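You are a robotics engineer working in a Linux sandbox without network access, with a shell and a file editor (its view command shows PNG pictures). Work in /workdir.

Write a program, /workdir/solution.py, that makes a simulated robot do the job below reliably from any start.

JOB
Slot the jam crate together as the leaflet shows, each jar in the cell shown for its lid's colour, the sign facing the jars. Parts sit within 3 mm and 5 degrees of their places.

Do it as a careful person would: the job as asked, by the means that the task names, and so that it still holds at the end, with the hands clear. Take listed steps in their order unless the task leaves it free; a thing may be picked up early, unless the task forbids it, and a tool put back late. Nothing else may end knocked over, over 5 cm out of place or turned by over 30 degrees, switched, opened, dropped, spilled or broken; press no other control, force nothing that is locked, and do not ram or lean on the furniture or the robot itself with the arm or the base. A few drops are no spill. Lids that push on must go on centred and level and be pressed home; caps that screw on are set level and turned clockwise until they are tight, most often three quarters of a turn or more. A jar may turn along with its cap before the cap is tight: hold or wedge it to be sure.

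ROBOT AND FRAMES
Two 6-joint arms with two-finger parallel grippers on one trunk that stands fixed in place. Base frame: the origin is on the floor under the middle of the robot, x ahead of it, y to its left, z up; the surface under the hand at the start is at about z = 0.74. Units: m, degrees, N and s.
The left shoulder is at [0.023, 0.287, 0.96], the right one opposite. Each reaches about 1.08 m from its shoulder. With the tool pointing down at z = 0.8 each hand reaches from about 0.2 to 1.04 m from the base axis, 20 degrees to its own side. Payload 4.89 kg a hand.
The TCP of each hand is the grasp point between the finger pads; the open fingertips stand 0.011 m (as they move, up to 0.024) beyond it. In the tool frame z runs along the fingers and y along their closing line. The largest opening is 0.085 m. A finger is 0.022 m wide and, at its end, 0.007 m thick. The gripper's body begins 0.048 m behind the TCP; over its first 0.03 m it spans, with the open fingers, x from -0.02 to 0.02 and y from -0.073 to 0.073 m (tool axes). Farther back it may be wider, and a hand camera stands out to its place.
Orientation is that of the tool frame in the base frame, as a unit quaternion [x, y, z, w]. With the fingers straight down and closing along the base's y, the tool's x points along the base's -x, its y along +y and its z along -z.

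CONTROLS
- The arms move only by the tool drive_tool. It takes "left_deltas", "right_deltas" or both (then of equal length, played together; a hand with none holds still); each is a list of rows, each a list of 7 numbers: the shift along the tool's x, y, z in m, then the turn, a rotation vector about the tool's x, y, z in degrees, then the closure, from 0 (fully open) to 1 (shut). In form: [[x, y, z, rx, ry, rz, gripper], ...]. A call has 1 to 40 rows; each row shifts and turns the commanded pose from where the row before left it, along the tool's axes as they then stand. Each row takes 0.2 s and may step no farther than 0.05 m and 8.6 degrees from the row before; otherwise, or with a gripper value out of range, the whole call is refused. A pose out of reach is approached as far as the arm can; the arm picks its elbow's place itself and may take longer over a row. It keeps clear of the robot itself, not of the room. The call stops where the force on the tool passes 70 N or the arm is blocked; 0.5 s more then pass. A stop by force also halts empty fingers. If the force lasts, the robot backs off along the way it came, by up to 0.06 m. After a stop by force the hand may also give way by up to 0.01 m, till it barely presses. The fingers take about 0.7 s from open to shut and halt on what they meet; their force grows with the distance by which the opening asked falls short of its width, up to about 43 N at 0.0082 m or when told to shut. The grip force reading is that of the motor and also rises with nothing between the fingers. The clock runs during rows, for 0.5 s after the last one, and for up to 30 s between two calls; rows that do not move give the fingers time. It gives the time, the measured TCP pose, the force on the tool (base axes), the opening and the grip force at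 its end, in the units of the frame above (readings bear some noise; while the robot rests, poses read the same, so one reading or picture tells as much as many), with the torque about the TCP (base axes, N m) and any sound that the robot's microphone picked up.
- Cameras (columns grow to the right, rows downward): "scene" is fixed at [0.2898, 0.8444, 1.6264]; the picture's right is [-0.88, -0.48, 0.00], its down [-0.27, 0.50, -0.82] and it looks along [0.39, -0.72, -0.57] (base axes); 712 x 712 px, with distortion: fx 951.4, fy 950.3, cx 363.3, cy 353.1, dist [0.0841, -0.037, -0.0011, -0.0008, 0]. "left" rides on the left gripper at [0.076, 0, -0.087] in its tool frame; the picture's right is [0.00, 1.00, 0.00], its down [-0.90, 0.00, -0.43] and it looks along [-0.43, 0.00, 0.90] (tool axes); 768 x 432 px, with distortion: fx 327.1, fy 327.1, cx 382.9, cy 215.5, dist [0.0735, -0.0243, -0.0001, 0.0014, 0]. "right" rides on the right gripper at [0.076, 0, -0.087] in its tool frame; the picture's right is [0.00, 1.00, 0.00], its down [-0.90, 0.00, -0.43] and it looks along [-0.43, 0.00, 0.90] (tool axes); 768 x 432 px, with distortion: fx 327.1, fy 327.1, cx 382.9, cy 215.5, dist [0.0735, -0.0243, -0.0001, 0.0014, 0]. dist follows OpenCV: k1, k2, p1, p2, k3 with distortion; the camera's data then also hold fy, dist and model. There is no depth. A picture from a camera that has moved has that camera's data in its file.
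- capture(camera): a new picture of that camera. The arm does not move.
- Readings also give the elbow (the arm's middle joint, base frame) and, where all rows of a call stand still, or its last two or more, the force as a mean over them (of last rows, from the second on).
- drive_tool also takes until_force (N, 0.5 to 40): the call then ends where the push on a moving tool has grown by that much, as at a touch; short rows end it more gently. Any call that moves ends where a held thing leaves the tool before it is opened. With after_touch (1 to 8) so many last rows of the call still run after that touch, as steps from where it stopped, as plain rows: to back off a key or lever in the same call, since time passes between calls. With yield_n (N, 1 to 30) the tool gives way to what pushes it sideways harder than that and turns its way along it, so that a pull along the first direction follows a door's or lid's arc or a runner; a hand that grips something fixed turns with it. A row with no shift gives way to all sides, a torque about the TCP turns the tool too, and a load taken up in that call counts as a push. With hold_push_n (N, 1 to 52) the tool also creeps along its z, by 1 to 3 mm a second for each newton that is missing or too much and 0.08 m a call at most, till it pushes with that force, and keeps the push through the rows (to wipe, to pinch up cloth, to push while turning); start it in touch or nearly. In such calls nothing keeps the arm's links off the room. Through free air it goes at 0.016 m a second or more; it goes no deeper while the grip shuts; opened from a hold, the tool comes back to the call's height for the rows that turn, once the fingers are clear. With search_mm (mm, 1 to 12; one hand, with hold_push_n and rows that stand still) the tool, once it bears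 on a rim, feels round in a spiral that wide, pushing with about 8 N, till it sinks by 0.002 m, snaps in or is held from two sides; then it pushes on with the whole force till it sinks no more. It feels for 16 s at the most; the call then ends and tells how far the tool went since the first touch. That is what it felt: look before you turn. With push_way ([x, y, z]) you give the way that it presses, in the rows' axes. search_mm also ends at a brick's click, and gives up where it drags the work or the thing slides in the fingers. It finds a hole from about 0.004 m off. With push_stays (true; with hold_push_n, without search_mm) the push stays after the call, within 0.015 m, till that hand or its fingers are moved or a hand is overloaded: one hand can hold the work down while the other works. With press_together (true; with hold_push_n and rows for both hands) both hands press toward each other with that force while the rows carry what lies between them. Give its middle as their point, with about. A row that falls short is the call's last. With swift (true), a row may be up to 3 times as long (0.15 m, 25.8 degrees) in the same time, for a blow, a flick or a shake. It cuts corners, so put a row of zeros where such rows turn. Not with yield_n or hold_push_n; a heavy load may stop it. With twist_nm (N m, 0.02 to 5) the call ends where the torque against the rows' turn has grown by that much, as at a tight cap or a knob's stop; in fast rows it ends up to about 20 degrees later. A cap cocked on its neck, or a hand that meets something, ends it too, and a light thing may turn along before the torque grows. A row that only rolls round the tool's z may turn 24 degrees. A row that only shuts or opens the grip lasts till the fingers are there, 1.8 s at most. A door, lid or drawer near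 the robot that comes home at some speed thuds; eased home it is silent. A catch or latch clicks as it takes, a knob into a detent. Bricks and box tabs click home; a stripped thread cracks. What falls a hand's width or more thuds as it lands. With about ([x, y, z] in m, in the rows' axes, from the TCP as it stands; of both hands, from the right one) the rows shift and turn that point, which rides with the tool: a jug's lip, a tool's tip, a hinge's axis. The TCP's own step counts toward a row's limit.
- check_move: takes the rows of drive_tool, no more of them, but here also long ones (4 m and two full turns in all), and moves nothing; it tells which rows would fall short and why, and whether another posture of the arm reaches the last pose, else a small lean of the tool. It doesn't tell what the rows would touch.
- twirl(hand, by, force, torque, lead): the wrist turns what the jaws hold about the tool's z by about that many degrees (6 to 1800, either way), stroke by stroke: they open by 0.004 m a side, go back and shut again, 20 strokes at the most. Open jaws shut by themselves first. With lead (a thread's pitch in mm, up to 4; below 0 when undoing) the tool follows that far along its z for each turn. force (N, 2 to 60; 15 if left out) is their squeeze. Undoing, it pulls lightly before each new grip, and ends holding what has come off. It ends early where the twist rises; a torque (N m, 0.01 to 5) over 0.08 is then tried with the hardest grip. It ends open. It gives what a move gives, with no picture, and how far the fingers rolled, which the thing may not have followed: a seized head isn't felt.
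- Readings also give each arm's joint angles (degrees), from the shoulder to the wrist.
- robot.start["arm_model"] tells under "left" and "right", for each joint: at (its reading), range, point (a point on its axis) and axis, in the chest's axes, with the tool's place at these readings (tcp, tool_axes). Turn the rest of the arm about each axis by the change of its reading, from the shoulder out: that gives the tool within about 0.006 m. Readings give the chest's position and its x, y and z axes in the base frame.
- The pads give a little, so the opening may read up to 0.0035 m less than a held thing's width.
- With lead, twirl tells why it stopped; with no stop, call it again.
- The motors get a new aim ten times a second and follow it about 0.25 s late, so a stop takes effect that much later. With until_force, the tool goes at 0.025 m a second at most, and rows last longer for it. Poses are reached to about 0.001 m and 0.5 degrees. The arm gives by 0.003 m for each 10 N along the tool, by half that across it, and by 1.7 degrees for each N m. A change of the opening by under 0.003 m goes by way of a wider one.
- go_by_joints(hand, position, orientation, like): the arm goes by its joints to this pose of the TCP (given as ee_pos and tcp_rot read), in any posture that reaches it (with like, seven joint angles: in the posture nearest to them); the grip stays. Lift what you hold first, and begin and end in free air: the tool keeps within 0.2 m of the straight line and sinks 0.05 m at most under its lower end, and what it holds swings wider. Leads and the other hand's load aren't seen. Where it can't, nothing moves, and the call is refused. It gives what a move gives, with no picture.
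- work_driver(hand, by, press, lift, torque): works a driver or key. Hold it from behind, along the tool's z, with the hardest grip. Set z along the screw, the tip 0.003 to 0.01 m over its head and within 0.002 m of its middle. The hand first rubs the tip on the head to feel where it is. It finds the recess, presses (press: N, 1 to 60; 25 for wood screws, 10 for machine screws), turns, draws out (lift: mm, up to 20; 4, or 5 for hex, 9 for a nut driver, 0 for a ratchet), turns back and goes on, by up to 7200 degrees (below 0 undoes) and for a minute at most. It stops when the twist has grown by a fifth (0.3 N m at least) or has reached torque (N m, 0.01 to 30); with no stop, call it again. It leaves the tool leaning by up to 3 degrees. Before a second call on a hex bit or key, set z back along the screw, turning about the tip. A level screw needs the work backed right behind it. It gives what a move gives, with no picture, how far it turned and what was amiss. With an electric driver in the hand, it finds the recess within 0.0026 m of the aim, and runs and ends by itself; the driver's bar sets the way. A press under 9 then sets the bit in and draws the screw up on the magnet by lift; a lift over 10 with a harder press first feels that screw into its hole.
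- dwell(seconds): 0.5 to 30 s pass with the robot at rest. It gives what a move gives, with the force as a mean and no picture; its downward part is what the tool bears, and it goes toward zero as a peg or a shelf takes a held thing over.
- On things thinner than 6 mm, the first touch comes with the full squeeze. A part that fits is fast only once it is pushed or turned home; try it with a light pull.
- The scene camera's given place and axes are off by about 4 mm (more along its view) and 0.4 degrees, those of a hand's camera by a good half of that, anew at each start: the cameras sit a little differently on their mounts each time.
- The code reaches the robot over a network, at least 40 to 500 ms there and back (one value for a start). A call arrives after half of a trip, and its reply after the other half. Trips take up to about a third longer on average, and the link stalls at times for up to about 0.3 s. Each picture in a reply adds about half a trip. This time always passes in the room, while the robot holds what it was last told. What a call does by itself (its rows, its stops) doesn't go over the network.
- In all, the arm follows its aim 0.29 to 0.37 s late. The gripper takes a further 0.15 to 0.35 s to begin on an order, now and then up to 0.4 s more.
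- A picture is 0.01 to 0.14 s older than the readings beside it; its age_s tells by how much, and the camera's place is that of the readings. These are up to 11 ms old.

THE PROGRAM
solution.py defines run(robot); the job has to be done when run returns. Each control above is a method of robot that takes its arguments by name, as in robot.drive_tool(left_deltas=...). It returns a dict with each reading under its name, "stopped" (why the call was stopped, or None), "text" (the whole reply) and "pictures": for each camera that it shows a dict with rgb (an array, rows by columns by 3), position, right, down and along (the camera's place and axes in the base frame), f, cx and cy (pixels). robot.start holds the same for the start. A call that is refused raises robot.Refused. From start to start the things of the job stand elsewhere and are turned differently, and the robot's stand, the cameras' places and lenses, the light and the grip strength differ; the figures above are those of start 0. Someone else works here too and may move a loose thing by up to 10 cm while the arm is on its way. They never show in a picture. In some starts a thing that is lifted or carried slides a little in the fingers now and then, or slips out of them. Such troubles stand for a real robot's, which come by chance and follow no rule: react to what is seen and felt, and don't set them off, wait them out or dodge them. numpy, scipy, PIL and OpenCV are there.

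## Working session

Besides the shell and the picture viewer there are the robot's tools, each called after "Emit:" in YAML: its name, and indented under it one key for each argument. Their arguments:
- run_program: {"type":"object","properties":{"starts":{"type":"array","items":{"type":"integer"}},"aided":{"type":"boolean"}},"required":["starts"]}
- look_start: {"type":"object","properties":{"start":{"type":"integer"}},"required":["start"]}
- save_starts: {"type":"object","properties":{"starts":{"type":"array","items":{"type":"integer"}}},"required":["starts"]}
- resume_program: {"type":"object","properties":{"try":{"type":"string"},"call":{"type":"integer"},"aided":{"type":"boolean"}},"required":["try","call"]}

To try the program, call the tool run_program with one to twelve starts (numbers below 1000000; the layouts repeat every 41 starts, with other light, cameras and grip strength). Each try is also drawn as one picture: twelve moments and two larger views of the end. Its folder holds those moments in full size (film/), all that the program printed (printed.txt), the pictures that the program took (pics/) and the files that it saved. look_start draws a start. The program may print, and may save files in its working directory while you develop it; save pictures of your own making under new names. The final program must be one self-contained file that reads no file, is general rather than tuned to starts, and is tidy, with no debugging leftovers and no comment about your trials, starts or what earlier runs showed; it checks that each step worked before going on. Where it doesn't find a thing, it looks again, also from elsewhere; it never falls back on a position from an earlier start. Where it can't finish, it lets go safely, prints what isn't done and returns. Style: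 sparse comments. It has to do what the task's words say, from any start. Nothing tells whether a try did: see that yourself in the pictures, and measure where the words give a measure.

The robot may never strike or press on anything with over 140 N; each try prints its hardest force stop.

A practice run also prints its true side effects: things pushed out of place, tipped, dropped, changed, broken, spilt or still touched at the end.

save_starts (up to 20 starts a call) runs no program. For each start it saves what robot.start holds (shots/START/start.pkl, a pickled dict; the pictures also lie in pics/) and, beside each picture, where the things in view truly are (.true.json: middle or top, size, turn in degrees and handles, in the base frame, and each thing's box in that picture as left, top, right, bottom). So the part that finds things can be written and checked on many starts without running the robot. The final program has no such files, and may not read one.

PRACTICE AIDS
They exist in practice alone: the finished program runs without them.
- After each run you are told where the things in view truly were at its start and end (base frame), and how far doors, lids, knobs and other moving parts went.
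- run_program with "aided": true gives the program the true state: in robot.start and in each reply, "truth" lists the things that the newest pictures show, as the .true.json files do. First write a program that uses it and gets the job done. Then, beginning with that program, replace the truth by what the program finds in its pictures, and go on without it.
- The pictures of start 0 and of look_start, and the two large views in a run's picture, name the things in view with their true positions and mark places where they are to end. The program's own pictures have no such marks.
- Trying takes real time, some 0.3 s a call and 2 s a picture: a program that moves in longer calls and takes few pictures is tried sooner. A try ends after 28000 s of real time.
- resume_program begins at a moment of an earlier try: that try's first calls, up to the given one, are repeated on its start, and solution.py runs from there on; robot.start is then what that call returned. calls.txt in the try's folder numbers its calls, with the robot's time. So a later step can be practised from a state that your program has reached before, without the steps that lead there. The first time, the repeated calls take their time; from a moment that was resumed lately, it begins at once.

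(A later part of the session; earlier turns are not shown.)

View /workdir/view/a.png

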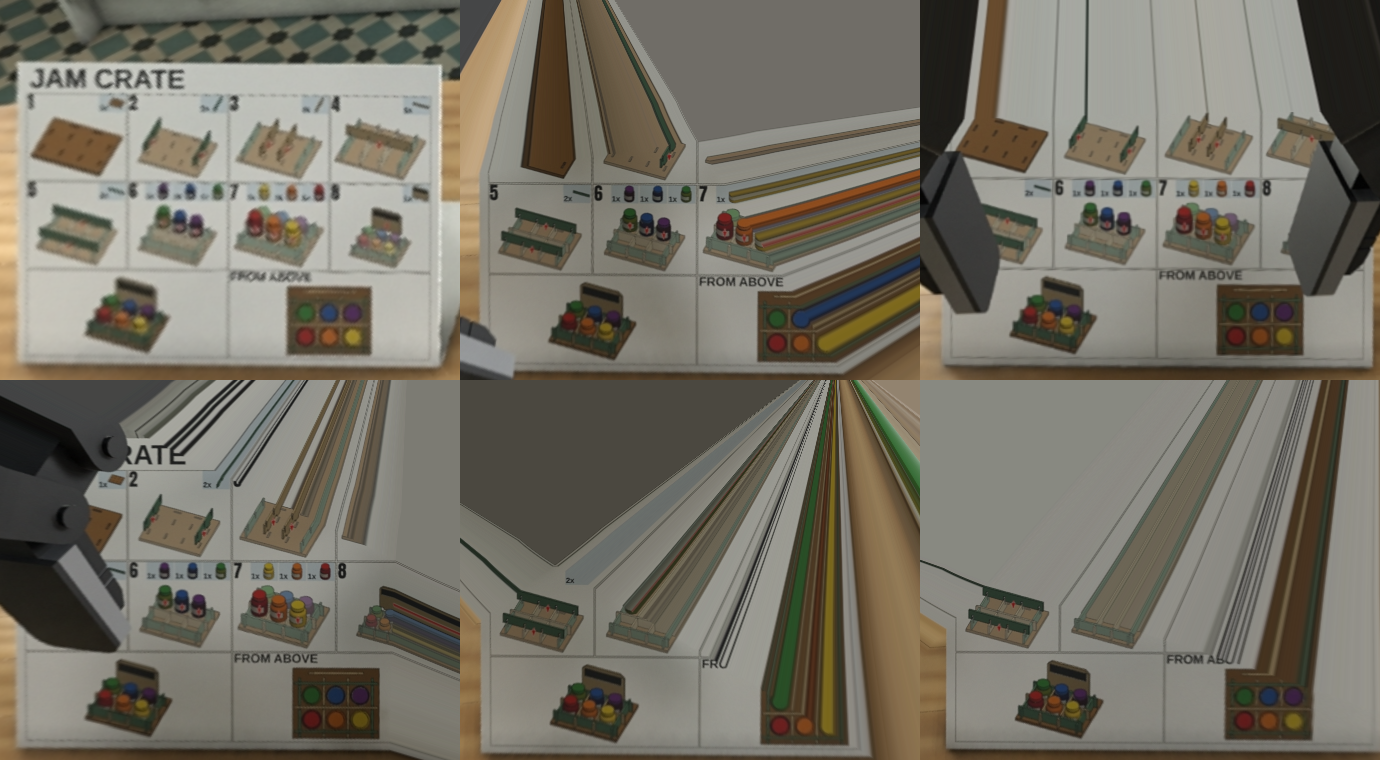

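```bash
cd /workdir && wc -l src/*.py && cat src/a_core.py
```

```text
  296 src/a_core.py
  300 src/b_vision.py
  159 src/b_wsearch.py
  193 src/c_hand.py
  123 src/d_grips.py
  701 src/e_job.py
   99 src/z_debug.py
 1871 total
"""Slots the jam crate together, fills it as the leaflet shows and sets up its sign.

Lengths are in mm, angles in degrees; a pose is a 4 x 4 matrix in the base frame.
"""
import contextlib
import itertools

import cv2
import numpy as np
from scipy import ndimage
from scipy.optimize import least_squares, linear_sum_assignment
from scipy.spatial.transform import Rotation

TABLE = 740.0
TABLE_AREA = (480, 1200, -750, 620)
UP = np.array([0.0, 0.0, 1.0])
EYE4 = np.eye(4)


class Failure(Exception):
    """The job cannot be finished."""


class Setback(Exception):
    """A step did not work; the part is looked for and tried again."""


# ---------------------------------------------------------------- poses and arms

def pose(place=(0, 0, 0), axes=np.eye(3)):
    place, axes = np.asarray(place, float), np.asarray(axes, float)
    out = np.zeros(np.broadcast_shapes(place.shape[:-1], axes.shape[:-2]) + (4, 4))
    out[..., :3, :3], out[..., :3, 3], out[..., 3, 3] = axes, place, 1
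    return out


def shift(x=0, y=0, z=0):
    return pose(np.stack(np.broadcast_arrays(x, y, z), -1))


def turn(x=0, y=0, z=0):
    vector = np.stack(np.broadcast_arrays(x, y, z), -1).astype(float)
    axes = Rotation.from_rotvec(vector.reshape(-1, 3), degrees=True).as_matrix()
    return pose(axes=axes.reshape(vector.shape + (3,)))


def nudge(six):
    return shift(*six[:3]) @ turn(*six[3:])


def inverse(T):
    return np.linalg.inv(T)


def apply(T, points):
    return points @ np.swapaxes(T[..., :3, :3], -1, -2) + T[..., None, :3, 3]


def unit(v):
    return v / (np.linalg.norm(v, axis=-1, keepdims=True) + 1e-12)


def rotvec(T):
    return Rotation.from_matrix(T[..., :3, :3]).as_rotvec(degrees=True)


def tilt(T):
    return np.degrees(np.arccos(np.clip(T[..., 2, 2], -1, 1)))


def heading(T):
    return np.degrees(np.arctan2(T[..., 1, 0], T[..., 0, 0]))


def grid(*ranges):
    return [a.ravel() for a in np.meshgrid(*ranges, indexing="ij")]


def looking_down(x, y, z, yaw=180, lean=0):
    """Tool pose with the fingers down and the camera on the side given by yaw."""
    return shift(x, y, z) @ turn(z=yaw) @ turn(x=180) @ turn(y=lean)


def arm_state(side, T):
    """Spare reach, wrist bend, wrist roll and forearm end of an arm, elbow up, at tool poses T."""
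    mirror, shoulder = np.array([1, 1 if side == "left" else -1, 1]), np.array([60, 420, 960])
    x, z, place = (T[..., :3, k] * mirror for k in (0, 2, 3))
    wrist = place - 242 * z - shoulder
    radius = np.maximum(np.hypot(wrist[..., 0], wrist[..., 1]), 135)
    swing = np.arctan2(wrist[..., 1], wrist[..., 0]) + np.arcsin(134 / radius)
    across = np.stack([-np.sin(swing), np.cos(swing), 0 * swing], -1)
    link = unit(np.cross(z, across))
    forearm = wrist - 100 * link
    span = np.sqrt(abs((forearm ** 2).sum(-1) - 134 ** 2))
    bend = np.degrees(np.arccos(np.clip(-(z * across).sum(-1), -1, 1)))
    roll = np.degrees(np.arctan2((np.cross(link, x) * z).sum(-1), -(x * link).sum(-1)))
    return np.minimum(817 - span, span - 250), bend, roll, (forearm + shoulder) * mirror


def reachable(side, T, spare=8):
    reach, bend, roll, _ = arm_state(side, T)
    return (reach > spare) & (abs(bend - 90) < 70) & (abs(roll) < 168)


def fingertip(opening):
    return 11 + np.sqrt(57.1 ** 2 - (opening / 2 - 4.9) ** 2) - 43


def gripper(opening):
    """The hand as balls (x, y, z, radius) in the tool frame, the pads first."""
    y, tip = opening / 2, fingertip(opening)
    finger = [(x, y + 3.5, tip - back, 3.5) for back in (3.5, 10, 17, 25, 33) for x in (-7.5, 0, 7.5)]
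    finger += [(x, y + out, tip - back, r) for x in (-4, 4) for out, back, r in ((8, 22, 6), (11, 33, 8))]
    for s in np.linspace(0, 1, 4):
        finger += [(x, (y + 21) * (1 - s) + 55 * s, (tip - 48) * (1 - s) - 76 * s, 11) for x in (-7, 7)]
        finger += [(x, (y + 8) * (1 - s) + 13 * s, (tip - 45) * (1 - s) - 77 * s, 6.5) for x in (-13, 13)]
    pair = [(x, side * y, z, r) for x, y, z, r in finger for side in (-1, 1)]
    body = [(0, 0, -102, 42), (0, 0, -140, 44), (0, 0, -185, 48), (0, 0, -242, 62),
            (80, -12, -104, 24), (80, 12, -104, 24), (52, 0, -125, 25)]
    return np.array(pair + body)


# ---------------------------------------------------------------- solid models

def ring(corners):
    return list(zip(corners, corners[1:] + corners[:1]))


def rectangle(x0, x1, y0, y1, z):
    return ring([(x0, y0, z), (x1, y0, z), (x1, y1, z), (x0, y1, z)])


class Solid:
    """Boxes (x0, x1, y0, y1, z0, z1) to keep clear of, and edge lines to see."""

    def __init__(self, name, boxes, lines, at=None):
        self.name, self.at, self.lost, self.lines = name, at, False, np.array(lines, float).reshape(-1, 2, 3)
        boxes = np.array(boxes, float)
        self.low, self.high = boxes[:, 0::2], boxes[:, 1::2]
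        self.skin = np.vstack([self.along_lines(7.0)[0], self.lines[:, 0]])

    def along_lines(self, spacing):
        starts, runs = self.lines[:, 0], self.lines[:, 1] - self.lines[:, 0]
        counts = np.maximum(2, np.linalg.norm(runs, axis=1) / spacing).astype(int)
        which = np.repeat(np.arange(len(counts)), counts)
        shares = (np.arange(len(which)) - (np.cumsum(counts) - counts)[which] + 0.7) / (counts[which] + 0.4)
        return starts[which] + runs[which] * shares[:, None], unit(runs)[which]

    def edges(self, eye):
        return self.along_lines(np.clip(np.linalg.norm(self.lines.mean(1) - eye, axis=1) / 55, 1.2, 6))

    def distance(self, points):
        local = apply(inverse(self.at), points)[..., None, :]
        out = np.maximum(self.low - local, local - self.high)
        return (np.linalg.norm(np.maximum(out, 0), axis=-1) + np.minimum(out.max(-1), 0)).min(-1)

    def hides(self, eye, points):
        back = inverse(self.at)
        eye = apply(back, eye[None])
        ray = (apply(back, points) - eye)[:, None] + 1e-9
        a, b = (self.low + 0.4 - eye) / ray, (self.high - 0.4 - eye) / ray
        enter, leave = np.minimum(a, b).max(-1), np.maximum(a, b).min(-1)
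        return ((enter < leave) & (leave > 0) & (enter < 1)).any(-1)


class Panel(Solid):
    """x runs along it, y through it; the origin is the middle of its top edge."""

    def __init__(self, name, kind):
        self.kind = kind
        half, body = {"cross": (81, 40), "long": (114, 40), "sign": (75, 127)}[kind]
        self.half, self.body, self.depth = half, body, body + (0 if kind == "long" else 11)
        notch = [(-5.3, 0), (-3.3, 2), (-3.3, 20), (3.3, 20), (3.3, 2), (5.3, 0)]
        tab = [(-14, 0), (-14, 9), (-12, 11), (12, 11), (14, 9), (14, 0)]
        top, bottom = [(-half, 0), (half, 0)], [(-half, -body), (half, -body)]
        boxes = [(-half, half, -3, 3, -body, 0)]
        if kind == "long":
            bottom[1:1] = [(c + x, z - body) for c in (-99, -33, 33, 99) for x, z in notch]
            boxes = [(-half, half, -3, 3, -20, 0)] + [(a, b, -3, 3, -40, 0) for a, b in comb(half, (-99, -33, 33, 99))]
        else:
            bottom[1:1] = [(c + x, -z - body) for c in (-40, 40) for x, z in tab]
            if kind == "cross":
                top[1:1] = [(c + x, -z) for c in (-66, 0, 66) for x, z in notch]
                boxes = [(-half, half, -3, 3, -40, -20)] + [(a, b, -3, 3, -40, 0) for a, b in comb(half, (-66, 0, 66))]
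            else:
                top = [(-75, -15), (-60, 0), (60, 0), (75, -15)]
                boxes = [(-75, 75, -3, 3, -body, -15), (-60, 60, -3, 3, -body, 0)]
            boxes += [(c - 14, c + 14, -3, 3, -self.depth, -body + 1) for c in (-40, 40)]
        outline = top + bottom[::-1]
        sides = [(a, b) for a, b in ring(outline) if np.hypot(a[0] - b[0], a[1] - b[1]) > 4]
        lines = [((a[0], y, a[1]), (b[0], y, b[1])) for a, b in sides for y in (-3, 3)]
        lines += [((x, -3, z), (x, 3, z)) for x, z in outline]
        if kind == "sign":
            lines += ring([(-66, -3, -13), (66, -3, -13), (66, -3, -49), (-66, -3, -49)])
        super().__init__(name, boxes, lines)

    def edges(self, eye):
        points, tangents = super().edges(eye)
        edge_on = abs(unit(eye - points)[:, 1]) < 0.15
        keep = ~edge_on | (abs(tangents[:, 2]) < 0.5)
        return points[keep], tangents[keep]


def comb(half, notches):
    ends = [-half] + [c + side * 3.3 for c in notches for side in (-1, 1)] + [half]
    return list(zip(ends[::2], ends[1::2]))


class Jar:
    """z runs along its axis; the origin is the middle of the lid's top."""

    kind, depth = "jar", 76
    CYLINDERS = ((22, -16, 0), (25, -22, -16), (27, -76, -22))

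    def __init__(self, colour, at=None):
        self.colour, self.name, self.at, self.lost = colour, colour + " jar", at, at is None
        a, k = grid(np.radians(np.arange(0, 360, 20)), range(4))
        radius, z = np.array([(22, 0), (27, -27), (27, -50), (27, -76)])[k].T
        self.skin = np.c_[radius * np.cos(a), radius * np.sin(a), z]

    def edges(self, eye):
        a = np.radians(np.arange(0, 360, 6))
        out, along = np.c_[np.cos(a), np.sin(a), 0 * a], np.c_[-np.sin(a), np.cos(a), 0 * a]
        away, bearing = np.hypot(eye[0], eye[1]), np.arctan2(eye[1], eye[0])
        far = out @ eye < 40
        points = [21.8 * out - [0, 0, 0.4], (26.6 * out - [0, 0, 26.5])[far]]
        points += [(r * out + [0, 0, z])[::2] for r, z in ((22, -11), (26, -74.7))]
        tangents = [along, along[far], along[::2], along[::2]]
        for radius, heights in ((22, np.arange(-2, -11, -4)), (27, np.arange(-29, -72, -5))):
            if away > 1.5 * radius:
                for b in bearing + np.arccos(radius / away) * np.array([-1, 1]):
                    points.append(np.c_[np.tile(radius * np.array([np.cos(b), np.sin(b)]), (len(heights), 1)), heights])
                    tangents.append(np.tile(UP, (len(heights), 1)))
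        return np.vstack(points), np.vstack(tangents)

    def distance(self, points):
        local = apply(inverse(self.at), points)
        radial, z = np.hypot(local[..., 0], local[..., 1]), local[..., 2]
        gaps = [(radial - r, np.maximum(z0 - z, z - z1)) for r, z0, z1 in self.CYLINDERS]
        return np.min([np.hypot(np.maximum(a, 0), np.maximum(b, 0)) + np.minimum(np.maximum(a, b), 0)
                       for a, b in gaps], axis=0)

    def hides(self, eye, points):
        back = inverse(self.at)
        eye = apply(back, eye[None])[0]
        ray = apply(back, points) - eye + 1e-9
        nearest = -(ray[:, :2] @ eye[:2]) / (ray[:, :2] ** 2).sum(1)
        hidden = np.zeros(len(points), bool)
        for radius, z0, z1 in self.CYLINDERS:
            enter, leave = np.clip(np.sort([(z0 + 1.5 - eye[2]) / ray[:, 2], (z1 - 1.5 - eye[2]) / ray[:, 2]], 0), 0, 1)
            closest = eye[:2] + ray[:, :2] * np.clip(nearest, enter, leave)[:, None]
            hidden |= (enter < leave) & (np.linalg.norm(closest, axis=1) < radius - 1.2)
        return hidden


def slab(name, x0, x1, y0, y1, thick, boxes=(), lines=()):
    """A plate whose origin lies in its top face."""
    rims = rectangle(x0, x1, y0, y1, 0) + rectangle(x0, x1, y0, y1, -thick)
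    return Solid(name, [(x0, x1, y0, y1, -thick, 0), *boxes], [*rims, *lines])


def make_base():
    holes = [rectangle(u - 3.3, u + 3.3, v - 14.3, v + 14.3, 0) for u in (-99, -33, 33, 99) for v in (-40, 40)]
    holes += [rectangle(u - 14.3, u + 14.3, 90.7, 97.3, 0) for u in (-40, 40)]
    return slab("base", -118, 118, -85, 108, 12, lines=sum(holes, []))


SLOTS = -126 + 36 * np.arange(8)


def make_rack():
    teeth = [(x - 7, x + 7, a, b, -8, 18) for x in (-47, 47) for a, b in comb(142, SLOTS)]
    return slab("rack", -120, 120, -145, 145, 8, teeth, sum((rectangle(*t[:4], 18) for t in teeth), []))


def together(main, others):
    """One model of main and the things that stand in it, in the frame of main."""
    lines, boxes = [main.lines], [np.stack([main.low, main.high], -1).reshape(-1, 6)]
    for other in others:
        T = inverse(main.at) @ other.at
        lines.append(apply(T, other.lines))
        corners = np.stack([apply(T, other.low), apply(T, other.high)], -1)
        boxes.append(np.sort(corners, -1).reshape(-1, 6))
    return Solid(main.name, np.vstack(boxes), np.vstack(lines), main.at)


def clearance(points, radii, things):
    """Smallest gap between balls (..., n, 3) and the things or the table."""
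    gap = points[..., 2] - TABLE - radii
    radii = np.broadcast_to(radii, gap.shape)
    for thing in things:
        local = apply(inverse(thing.at), points)
        low, high = thing.skin.min(0), thing.skin.max(0)
        near = np.maximum(low - local, local - high).max(-1) - radii < 30
        gap[near] = np.minimum(gap[near], thing.distance(points[near]) - radii[near])
    return np.minimum(gap.min(-1), 30)
```

```bash
cd /workdir && cat src/b_vision.py
```

```text
# ---------------------------------------------------------------- vision

class View:
    """One picture of a hand camera."""

    def __init__(self, picture, hand):
        self.rgb, self.hand = np.ascontiguousarray(picture["rgb"]), hand
        u, _, v = np.linalg.svd(np.array([picture[k] for k in ("right", "down", "along")], float).T)
        self.given = pose(1000 * np.array(picture["position"]), u @ v)
        self.focal = np.array([picture["f"], picture.get("fy", picture["f"])])
        self.centre = np.array([picture["cx"], picture["cy"]])
        self.lens = picture.get("dist", [0] * 5)
        balls = gripper(hand.opening)[:-7]
        self.fingers = apply(hand.at, balls[:, :3]), balls[:, 3] + 1.5
        self.slopes = slopes(self.rgb)

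    @property
    def at(self):
        return self.given @ self.hand.mount

    def project(self, points):
        local = apply(inverse(self.at), points)
        depth = np.maximum(local[..., 2], 1)
        x, y = np.clip(local[..., 0] / depth, -1.5, 1.5), np.clip(local[..., 1] / depth, -1, 1)
        k1, k2, p1, p2, k3 = self.lens
        r2 = x * x + y * y
        bulge = 1 + r2 * (k1 + r2 * (k2 + r2 * k3))
        bent = (x * bulge + 2 * p1 * x * y + p2 * (r2 + 2 * x * x), y * bulge + p1 * (r2 + 2 * y * y) + 2 * p2 * x * y)
        return np.stack(bent, -1) * self.focal + self.centre

    def rays(self, pixels):
        matrix = np.array([[self.focal[0], 0, self.centre[0]], [0, self.focal[1], self.centre[1]], [0, 0, 1]])
        flat = cv2.undistortPoints(np.reshape(pixels, (-1, 1, 2)).astype(float), matrix, np.array(self.lens, float))
        return unit(np.c_[flat[:, 0], np.ones(len(flat))] @ self.at[:3, :3].T)

    def on_level(self, pixels, z):
        rays, eye = self.rays(pixels), self.at[:3, 3]
        return eye + rays * (z - eye[2]) / np.minimum(rays[:, 2:], -1e-3)

    def sees(self, points, things=()):
        pixels, eye = self.project(points), self.at[:3, 3]
        seen = ((pixels > 3) & (pixels < np.array(self.rgb.shape[1::-1]) - 4)).all(-1)
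        seen[seen] = ~shadowed(eye, points[seen], *self.fingers)
        for thing in things:
            if thing is not self.hand:
                seen[seen] = ~thing.hides(eye, points[seen])
        return seen

    def colours(self, points):
        u, v = np.moveaxis(np.rint(self.project(points)).astype(int).clip(0, np.array(self.rgb.shape[1::-1]) - 1), -1, 0)
        return self.rgb[v, u].astype(float)


def shadowed(eye, points, centres, radii):
    along = unit(points - eye) @ (centres - eye).T
    before = (along > 0) & (along < np.linalg.norm(points - eye, axis=-1)[:, None] + radii / 2)
    return ((((centres - eye) ** 2).sum(1) - along ** 2 < radii ** 2) & before).any(-1)


def sample(image, pixels, how=cv2.INTER_LINEAR):
    return cv2.remap(image, pixels.astype(np.float32), None, how, borderMode=cv2.BORDER_REPLICATE)


def slopes(rgb):
    """Colour gradients along columns and rows, evened out for brightness."""
    smooth = cv2.GaussianBlur(rgb.astype(np.float32), (0, 0), 0.8)
    light = cv2.GaussianBlur(smooth.mean(2), (0, 0), 12)[..., None]
    return [cv2.Sobel(smooth, -1, dx, 1 - dx, ksize=3) * 20 / (light + 30) for dx in (1, 0)]


def edge_strength(gx, gy, nx, ny):
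    """Size of the gradient along (nx, ny), and how much it looks like an edge across it."""
    across, along = ((gx * nx + gy * ny) ** 2).sum(-1), ((gx * ny - gy * nx) ** 2).sum(-1)
    return np.sqrt(across), across / (across + 40) * (across / (across + along + 1e-6)) ** 2


def edge_probes(thing, view, things):
    """Visible edge points of a thing: in its own frame, in the picture, and their normals there."""
    points, tangents = thing.edges(apply(inverse(thing.at), view.at[None, :3, 3])[0])
    seen = view.sees(apply(thing.at, points), [thing, *things])
    points, tangents = points[seen], tangents[seen]
    pixels = view.project(apply(thing.at, points))
    step = view.project(apply(thing.at, points + tangents)) - pixels
    keep = np.linalg.norm(step, axis=1) > 0.25
    return points[keep], pixels[keep], unit(step[keep, ::-1] * [1, -1])


def edge_peaks(view, pixels, normals, reach):
    """Offsets and weights of the best picture edges on each normal."""
    steps = np.arange(-reach - 0.5, reach + 0.6, 0.5)
    where = pixels[:, None] + steps[:, None] * normals[:, None]
    gx, gy = (sample(g, where, cv2.INTER_CUBIC) for g in view.slopes)
    size, weight = edge_strength(gx, gy, normals[:, None, :1], normals[:, None, 1:])
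    before, here, after = size[:, :-2], size[:, 1:-1], size[:, 2:]
    weight = weight[:, 1:-1] * ((here > before) & (here >= after))
    offset = steps[1:-1] + 0.25 * np.clip((after - before) / np.maximum(2 * here - before - after, 1e-6), -1, 1)
    best = np.argsort(-weight, axis=1)[:, :2 + int(reach) // 3]
    return np.take_along_axis(offset, best, 1), np.take_along_axis(weight, best, 1)


def consensus(J, offsets, weights, reach, prior):
    """The step, each part within about -1..1, that lays the most model edges on picture edges."""
    random, rows = np.random.default_rng(0), np.arange(len(J))
    steps = np.arange(-reach, reach + 0.1, 0.5)
    trials = np.vstack([np.zeros(J.shape[1]), random.uniform(-1, 1, (1500, J.shape[1]))])
    spread = 1 / np.maximum(np.sqrt((J ** 2).mean(0)), 2)
    widths = [*np.geomspace(max(reach / 8, 1), 1, 3), 0.7]
    for width in widths:
        pull = weights[:, None] * np.exp(-0.5 * ((steps[:, None] - offsets[:, None]) / width) ** 2)
        gain, aim = pull.max(2), np.take_along_axis(offsets, pull.argmax(2), 1)

        def index(trials):
            return rows, np.clip(np.rint((trials @ J.T + reach) * 2).astype(int), 0, len(steps) - 1)

        def best(trials, count):
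            score = gain[index(trials)].sum(1) - prior * (trials ** 2).sum(1)
            return trials[np.argsort(-score)[:count]]

        trials = best(trials, 60)
        for _ in range(4):
            w = gain[index(trials)] / width ** 2
            normal = (w[:, None] * J.T) @ J + 2 * prior * np.eye(J.shape[1])
            trials = np.linalg.solve(normal, ((w * aim[index(trials)]) @ J)[..., None])[..., 0].clip(-1.2, 1.2)
        trials = best(trials, 40)
        if width == widths[-1]:
            return trials[0]
        trials = np.vstack([trials] + [trials + random.normal(size=trials.shape) * spread * width * k
                                       for k in (1, 1, 1, 1, 2, 2, 2, 2, 3, 3)])


def align(thing, views, span, things=(), pivot=EYE4):
    """Moves thing.at onto its edges by up to span (shifts and turns at pivot); gives the match, 0..1."""
    things = [t for t in things if t is not thing]
    free = np.nonzero(span)[0]

    def moved(step):
        return thing.at @ pivot @ nudge(step) @ inverse(pivot)

    for scale in (1, 0.3, 0.12):
        size = np.array(span, float) * scale
        probes = [(view, *edge_probes(thing, view, things)) for view in views]
        probes = [p for p in probes if len(p[1])]
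        if sum(len(p[1]) for p in probes) < 12:
            return 0.0
        J = np.vstack([np.stack([((view.project(apply(moved(np.eye(6)[k] * 0.1), points)) - pixels)
                                  * normals).sum(1) * 10 * size[k] for k in free], 1)
                       for view, points, pixels, normals in probes])
        reach = int(np.clip(np.percentile(np.linalg.norm(J, axis=1), 90) + 2, 3, 45))
        offsets, weights = map(np.vstack, zip(*(edge_peaks(v, px, n, reach) for v, _, px, n in probes)))
        step = np.zeros(6)
        step[free] = consensus(J, offsets, weights, reach, 1.5 * scale ** 2) * size[free]
        thing.at = moved(step)
    return match(thing, views, things)


def match(thing, views, things=()):
    total = count = 0
    for view in views:
        _, pixels, normals = edge_probes(thing, view, [t for t in things if t is not thing])
        if len(pixels):
            offsets, weights = edge_peaks(view, pixels, normals, 3)
            total += (weights * np.exp(-0.5 * offsets ** 2)).max(1).sum()
            count += len(pixels)
    return total / (count + 8)


def slide(panel, views, reach, things=()):
    """Moves a panel along its length to where its ends and notches show, if that is clearly elsewhere."""
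    steps = np.arange(-reach, reach + 0.1, 0.5)
    scores = np.zeros(len(steps))
    for view in views:
        points, tangents = panel.edges(apply(inverse(panel.at), view.at[None, :3, 3])[0])
        keep = (abs(tangents[:, 0]) < 0.5) & ~panel.hides(view.at[:3, 3], apply(panel.at, points))
        if keep.any():
            places, ahead = (apply(panel.at @ shift(steps), p[keep]) for p in (points, points + tangents))
            pixels = view.project(places)
            nx, ny = np.moveaxis(unit((view.project(ahead) - pixels)[..., None, ::-1] * [1, -1]), -1, 0)
            weight = edge_strength(*(sample(g, pixels) for g in view.slopes), nx, ny)[1]
            seen = view.sees(places.reshape(-1, 3), [t for t in things if t is not panel])
            scores += ((weight - 0.35) * seen.reshape(weight.shape)).sum(1)
    if scores.max() > max(scores[abs(steps) < 1.1].max() + 1.5, 3):
        panel.at = panel.at @ shift(steps[scores.argmax()])


def scan(thing, view, z, yaws, count, cell=3.0):
    """Likely poses of a level thing whose origin is at height z, anywhere on the table."""
    thing.at = shift(0, 0, z)
    points, tangents = thing.edges(1e4 * UP)
    level = (abs(tangents[:, 2]) < 0.1) & ~thing.hides(1e4 * UP, apply(thing.at, points))
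    level &= points[:, 2] > -1
    pick = np.nonzero(level)[0][::max(1, level.sum() // 130)]
    points, bearings = points[pick], np.degrees(np.arctan2(tangents[pick, 1], tangents[pick, 0]))
    pad = int(np.hypot(points[:, 0], points[:, 1]).max() / cell) + 2
    xs, ys = (np.arange(a - pad * cell, b + pad * cell, cell) for a, b in (TABLE_AREA[:2], TABLE_AREA[2:]))
    heights, maps = np.round(points[:, 2]), {}
    for height in set(heights):
        plane = np.stack(np.broadcast_arrays(xs[None], ys[:, None], z + height), -1)
        gx, gy = slopes(sample(cv2.GaussianBlur(view.rgb, (0, 0), 0.8), view.project(plane)))
        seen = view.sees(plane.reshape(-1, 3)).reshape(plane.shape[:2])
        for k, a in enumerate(np.radians(np.arange(0, 180, 15))):
            edges = cv2.dilate(edge_strength(gx / 3, gy / 3, -np.sin(a), np.cos(a))[1], np.ones((2, 2)))
            maps[height, k] = np.where(seen, edges - 0.8 * cv2.GaussianBlur(edges, (0, 0), 8), 0.1).astype(np.float32)
    rows, cols = len(ys) - 2 * pad, len(xs) - 2 * pad
    scores = np.zeros((len(yaws), rows, cols), np.float32)
    for score, yaw in zip(scores, yaws):
        cells = np.rint(apply(turn(z=yaw), points)[:, :2] / cell).astype(int) + pad
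        for (i, j), height, k in zip(cells, heights, np.rint((bearings + yaw) / 15).astype(int) % 12):
            score += maps[height, k][j:j + rows, i:i + cols]
    peaks = np.argwhere(scores == ndimage.maximum_filter(scores, (5, 7, 7)))
    peaks = peaks[np.argsort(-scores[tuple(peaks.T)])[:count]]
    return [shift(xs[i + pad], ys[j + pad], z) @ turn(z=yaws[k]) for k, j, i in peaks]


def best_fit(thing, poses, views, span, things=()):
    """Aligns from each of the poses and keeps the best."""
    results = []
    for thing.at in poses:
        results.append((align(thing, views, span, things), thing.at))
    quality, thing.at = max(results, key=lambda r: r[0])
    return quality


def fit_jar(jar, views, span, things=()):
    """Aligns a jar; where the match is weak, it tries other leans about the lid."""
    quality, at = align(jar, views, span, things), jar.at
    if quality < 0.55:
        bearings = np.radians(np.arange(0, 360, 60))
        leans = shift(*at[:3, 3]) @ turn(13 * np.cos(bearings), 13 * np.sin(bearings))
        best_fit(jar, [*leans, shift(*at[:3, 3])], views, (5, 5, 5, 9, 9, 0), things)
        other = align(jar, views, (3, 3, 3, 4, 4, 0), things)
        if other > quality + 0.06:
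            return other
    jar.at = at
    return quality


def spot(thing, z, views, least, others=()):
    """Finds a level thing that shows in the last view and stands clear of the others; tells whether it did."""
    poses = np.array(scan(thing, views[-1], z, np.arange(0, 360, 3), 400))
    footprints = apply(poses, thing.skin[::8] * [0.8, 0.8, 0] + (TABLE + 4 - z) * UP)
    good = (views[-1].sees(footprints).mean(1) > 0.6) & (clearance(footprints, 0, others) > 0)
    found = good.any() and best_fit(thing, poses[good][:8], views, (6, 6, 7, 0, 0, 3), others) > least
    thing.at = shift(z=z - thing.at[2, 3]) @ thing.at if found else None
    return found


def calibrate(hand, base, views):
    """Finds how the camera sits on its mount from several views of the base."""
    mount, first = np.zeros(6), base.at
    for span in ((8, 8, 13, 0, 0, 2), None, None):
        sightings, start = [], base.at
        for view in views:
            if span:
                base.at = first
                if align(base, [view], span) < 0.4:
                    continue
            points, pixels, normals = edge_probes(base, view, [])
            if len(points):
                offsets, weights = edge_peaks(view, pixels, normals, 2)
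                good = (weights[:, 0] > 0.6) & (abs(points[:, 0]) < 110) & (abs(points[:, 1] - 10) < 92)
                sightings.append((view, points[good], (pixels + offsets[:, :1] * normals)[good], normals[good]))

        def misses(x):
            hand.mount, base.at = nudge(x[:6]), start @ nudge([x[6], x[7], 0, 0, 0, x[8]])
            return np.concatenate([((v.project(apply(base.at, p)) - seen) * n).sum(1) for v, p, seen, n in sightings]
                                  + [x[:3] / 8, x[3:6]])

        fit = least_squares(misses, np.r_[mount, 0, 0, 0], loss="soft_l1" if span else "cauchy", f_scale=0.3)
        mount = fit.x[:6]
        misses(fit.x)
    return sum(match(base, [view]) > 0.5 for view in views) > 3


HUES = {"red": (-25, 15), "orange": (15, 39), "yellow": (39, 80), "green": (80, 170), "blue": (170, 245),
        "purple": (245, 335)}
VIVID = dict.fromkeys(HUES, 0.25) | {"red": 0.35, "orange": 0.58, "yellow": 0.45}  # saturation that sets a lid off


def hsv(colours):
    return cv2.cvtColor(np.float32(colours).reshape(-1, 1, 3) / 255, cv2.COLOR_RGB2HSV).reshape(np.shape(colours))


def tinted(colours, name, saturated):
    """How well colours fit a lid colour, 0..1."""
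    hue, saturation, value = np.moveaxis(hsv(colours), -1, 0)
    low, high = HUES[name]
    inside = (high - low) / 2 - abs((hue - (low + high) / 2 + 180) % 360 - 180)
    return np.clip(0.5 + inside / 14, 0, 1) * np.clip((saturation - saturated) / 0.1 + 0.5, 0, 1) * (value > 0.15)


def lid_tint(jar, views, things=()):
    """The share of each lid colour on the lid of a jar; glare counts for little."""
    a, k = grid(np.radians(np.arange(0, 360, 30)), range(3))
    radius, z = np.array([(8, 0), (17, 0), (22, -5)])[k].T
    points = apply(jar.at, np.c_[radius * np.cos(a), radius * np.sin(a), z])
    colours = np.vstack([np.zeros((1, 3))] + [v.colours(points)[v.sees(points, [jar, *things])] for v in views])
    weights = np.where((colours > 250).sum(1) > 1, 0.2, 1)
    return {name: tinted(colours, name, 0.25) @ weights / weights.sum() for name in HUES}
```

```bash
cd /workdir && cat src/b_wsearch.py
```

```text
# ---------------------------------------------------------------- finding a part in any pose

class Clues:
    """The edges in a view, by direction, that none of the known things accounts for."""

    def __init__(self, view, things):
        self.view = view
        known = np.zeros((12, *view.rgb.shape[:2]), np.uint8)
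        for thing in things:
            _, pixels, normals = edge_probes(thing, view, things)
            for k in (5, 6, 7):
                known[((self.direction(normals) + k) % 12, *np.rint(pixels.T[::-1]).astype(int))] = 1
        hidden = np.ones(known.shape[1:], np.uint8)
        hidden[2:-2, 2:-2] = 0
        for centre, radius in zip(*view.fingers):
            size = radius * view.focal[0] / np.linalg.norm(centre - view.at[:3, 3])
            cv2.circle(hidden, tuple(map(int, view.project(centre[None])[0])), int(size) + 3, 1, -1)
        self.maps = np.zeros(known.shape, np.float32)
        for k, a in enumerate(np.radians(np.arange(0, 180, 15))):
            edges = cv2.dilate(edge_strength(*view.slopes, -np.sin(a), np.cos(a))[1], np.ones((3, 3)))
            fresh = (cv2.dilate(known[k], np.ones((7, 7))) | hidden) == 0
            self.maps[k] = fresh * (edges - 0.12 - 0.6 * cv2.GaussianBlur(edges, (0, 0), 12))

    @staticmethod
    def direction(steps):
        return np.rint(np.arctan2(steps[..., 1], steps[..., 0]) * 12 / np.pi).astype(int) % 12

    def support(self, points, tangents):
        pixels = self.view.project(points)
        u, v = np.moveaxis(np.rint(pixels).astype(int).clip(0, np.array(self.maps.shape[:0:-1]) - 1), -1, 0)
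        return self.maps[self.direction(self.view.project(points + tangents) - pixels), v, u].mean(-1)

    def segments(self):
        rgb = self.view.rgb.astype(float)
        layers = rgb.mean(2), (128 + 1.5 * (rgb[..., 1] - rgb[..., 0])).clip(0, 255)
        found = [cv2.createLineSegmentDetector().detect(layer.astype(np.uint8))[0] for layer in layers]
        ends = np.concatenate([np.zeros((0, 1, 4))] + [f for f in found if f is not None]).reshape(-1, 2, 2)
        return ends[np.linalg.norm(ends[:, 0] - ends[:, 1], axis=1) > 22]


def lines_in_space(clues, place, count):
    """Middles and directions of straight edges near place that all the views agree on."""
    height, slope = grid(np.arange(TABLE + 2, TABLE + 150, 2.5), np.arange(-0.6, 0.61, 0.08))
    shares, found, kept = np.linspace(-0.45, 0.45, 8)[:, None], [], []
    for clue in clues:
        eye = clue.view.at[:3, 3]
        for ends in clue.segments():
            level = clue.view.on_level(ends, TABLE + 30)
            length, run = np.linalg.norm(level[1] - level[0]), (level[1] - level[0])[None]
            if (np.linalg.norm(level.mean(0)[:2] - place[:2]) > 230 or length > 260
                    or clue.support(level.mean(0) + shares * run, unit(run)) < 0.15):
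                continue
            z = height[:, None] + slope[:, None] * [-length / 2, length / 2]
            a, b = np.moveaxis(eye + (level - eye) * ((z - eye[2]) / (TABLE + 30 - eye[2]))[..., None], 1, 0)
            middle, run = (a + b)[:, None] / 2, (b - a)[:, None]
            score = sum(c.support(middle + shares * run, unit(run)) for c in clues) - 0.3 * abs(slope)
            k = np.argmax(score - 9 * (z.min(1) < TABLE - 2))
            found.append((score[k] * np.sqrt(min(length, 100)), middle[k, 0], unit(run[k, 0])))
    for _, middle, way in sorted(found, key=lambda f: -f[0]):
        if all(abs(way @ w) < 0.998 or np.linalg.norm(np.cross(middle - m, w)) > 2.5 for m, w in kept):
            kept.append((middle, way))
    return kept[:count]


def panel_guesses(panel, views, things, place):
    """Likely poses of a panel, each with its top or bottom edge on a line in space."""
    clues = [Clues(view, things) for view in views]
    points, tangents = panel.along_lines(13.0)
    outline = (points[:, 1] > 2.9) & (abs(tangents[:, 1]) < 0.1)
    points, tangents = points[outline] * [1, 0, 1], tangents[outline]
    roll, along, edge = grid(np.arange(0, 360, 300 / panel.depth), np.arange(15 - panel.half, panel.half - 14, 4), (0, panel.body))
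    laid, guesses = turn(x=roll) @ shift(along, 0, edge), []
    for middle, way in lines_in_space(clues, place, 24):
        level = unit(np.cross(UP, way))
        T = pose(middle, np.c_[way, level, np.cross(way, level)]) @ laid
        T = T[apply(T, points[::3])[..., 2].min(1) > TABLE - 5]
        if len(T):
            score = sum(c.support(apply(T, points), tangents @ T[:, :3, :3].swapaxes(1, 2)) for c in clues)
            guesses.append((score.max(), T[score.argmax()]))
    return [T for _, T in sorted(guesses, key=lambda g: -g[0])[:8]]


def standing_jars(views, things):
    """The jars that stand in the views, other than those among things."""
    fits, found = [], []
    for view in views:
        lids = np.array(scan(Jar(""), view, TABLE + 80, [0], 1200, 2.5))
        colours = view.colours(apply(lids, np.c_[(*grid((-11, 0, 11), (-11, 0, 11)), np.zeros(9))]))
        for name in HUES:
            for guess in lids[tinted(colours, name, VIVID[name]).mean(1) > 0.7][:4]:
                jar, known = Jar("", guess), things + [jar for quality, jar in fits if quality > 0.5]
                if (all(t.distance(guess[None, :3, 3] - 10 * UP) > 0 for t in known)
                        and align(jar, [view], (6, 6, 6, 18, 18, 0), things) > 0.3):
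                    quality = fit_jar(jar, views, (8, 8, 8, 12, 12, 0), things)
                    fits.append((quality * max(lid_tint(jar, views, things).values()), jar))
    for quality, jar in sorted(fits, key=lambda f: -f[0]):
        if quality > 0.3 and all(np.linalg.norm((jar.at - other.at)[:2, 3]) > 40 for other in found):
            found.append(jar)
    return found


def jar_guesses(jar, views, place):
    """Likely poses of a jar, standing, leaning or lying, from where its colour shows in all the views."""
    steps = np.arange(-200, 201, 7)
    cells = np.stack(np.meshgrid(place[0] + steps, place[1] + steps, TABLE + np.arange(7, 170, 7), indexing="ij"), -1)
    fits = np.sort([tinted(v.colours(cells), jar.colour, VIVID[jar.colour]) for v in views], axis=0)[1:].prod(0)
    fits = ndimage.gaussian_filter(fits, 2)
    if fits.max() < 0.1:
        return []
    centre = cells[np.unravel_index(fits.argmax(), fits.shape)]
    leans = [(0, 0)] + [(35, yaw) for yaw in range(0, 360, 45)] + [(90, yaw) for yaw in range(0, 360, 24)]
    return [shift(*centre) @ turn(z=yaw) @ turn(y=lean) @ shift(z=up) for lean, yaw in leans for up in (10, 34)]


def locate(part, views, things, place):
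    """Finds a part anywhere near place, however it lies; tells whether it did."""
    if part.kind == "jar":
        guesses = jar_guesses(part, views, place) + [jar.at for jar in standing_jars(views, things)]
        span = (12, 12, 12, 15, 15, 0)
    else:
        guesses, span = panel_guesses(part, views, things, place), (6, 5, 5, 400 / part.depth, 3, 3)
    pivot, before, fits = shift(z=-part.depth / 2), part.at, []

    def fit(guess):
        part.at = guess
        quality = align(part, views, span, things, pivot)
        if part.kind == "jar":
            quality *= min(1, 2 * lid_tint(part, views, things)[part.colour])
        overlap = -clearance(apply(part.at, part.skin), 0, things)
        fits.append((quality - 0.04 * max(overlap - 1.5, 0) ** 2, part.at))

    for guess in guesses + ([] if before is None else [before]):
        fit(guess)
    for _, guess in sorted(fits, key=lambda f: -f[0])[:2]:
        fit(guess)
    quality, part.at = max(fits + [(0, before)], key=lambda f: f[0])
    part.lost = quality < 0.4
    if part.lost:
        part.at = before
    elif part.kind == "sign":
        face_sign(part, views, [part, *things])
    return not part.lost


def face_sign(sign, views, things):
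    """Turns the model of the sign round if the dark band shows on its back, or is missing on its front."""
    x, z = grid(np.arange(-60, 61, 6), np.arange(-18, -45, -6.5))
    evidence = 0
    for side, view in itertools.product((-1, 1), views):
        band, wood = (apply(sign.at, np.c_[x, 0 * x + 3.2 * side, z - drop]) for drop in (0, 40))
        facing = side * unit(view.at[:3, 3] - band.mean(0)) @ sign.at[:3, 1]
        seen = view.sees(band, things) & view.sees(wood, things)
        if facing > 0.25 and seen.sum() > 10:
            ratio = np.median(view.colours(band[seen]).sum(1)) / (np.median(view.colours(wood[seen]).sum(1)) + 1)
            evidence += side * facing * seen.sum() * np.clip(5 * (0.75 - ratio), -1, 1)
    if evidence > 5:
        sign.at = sign.at @ turn(z=180)
```

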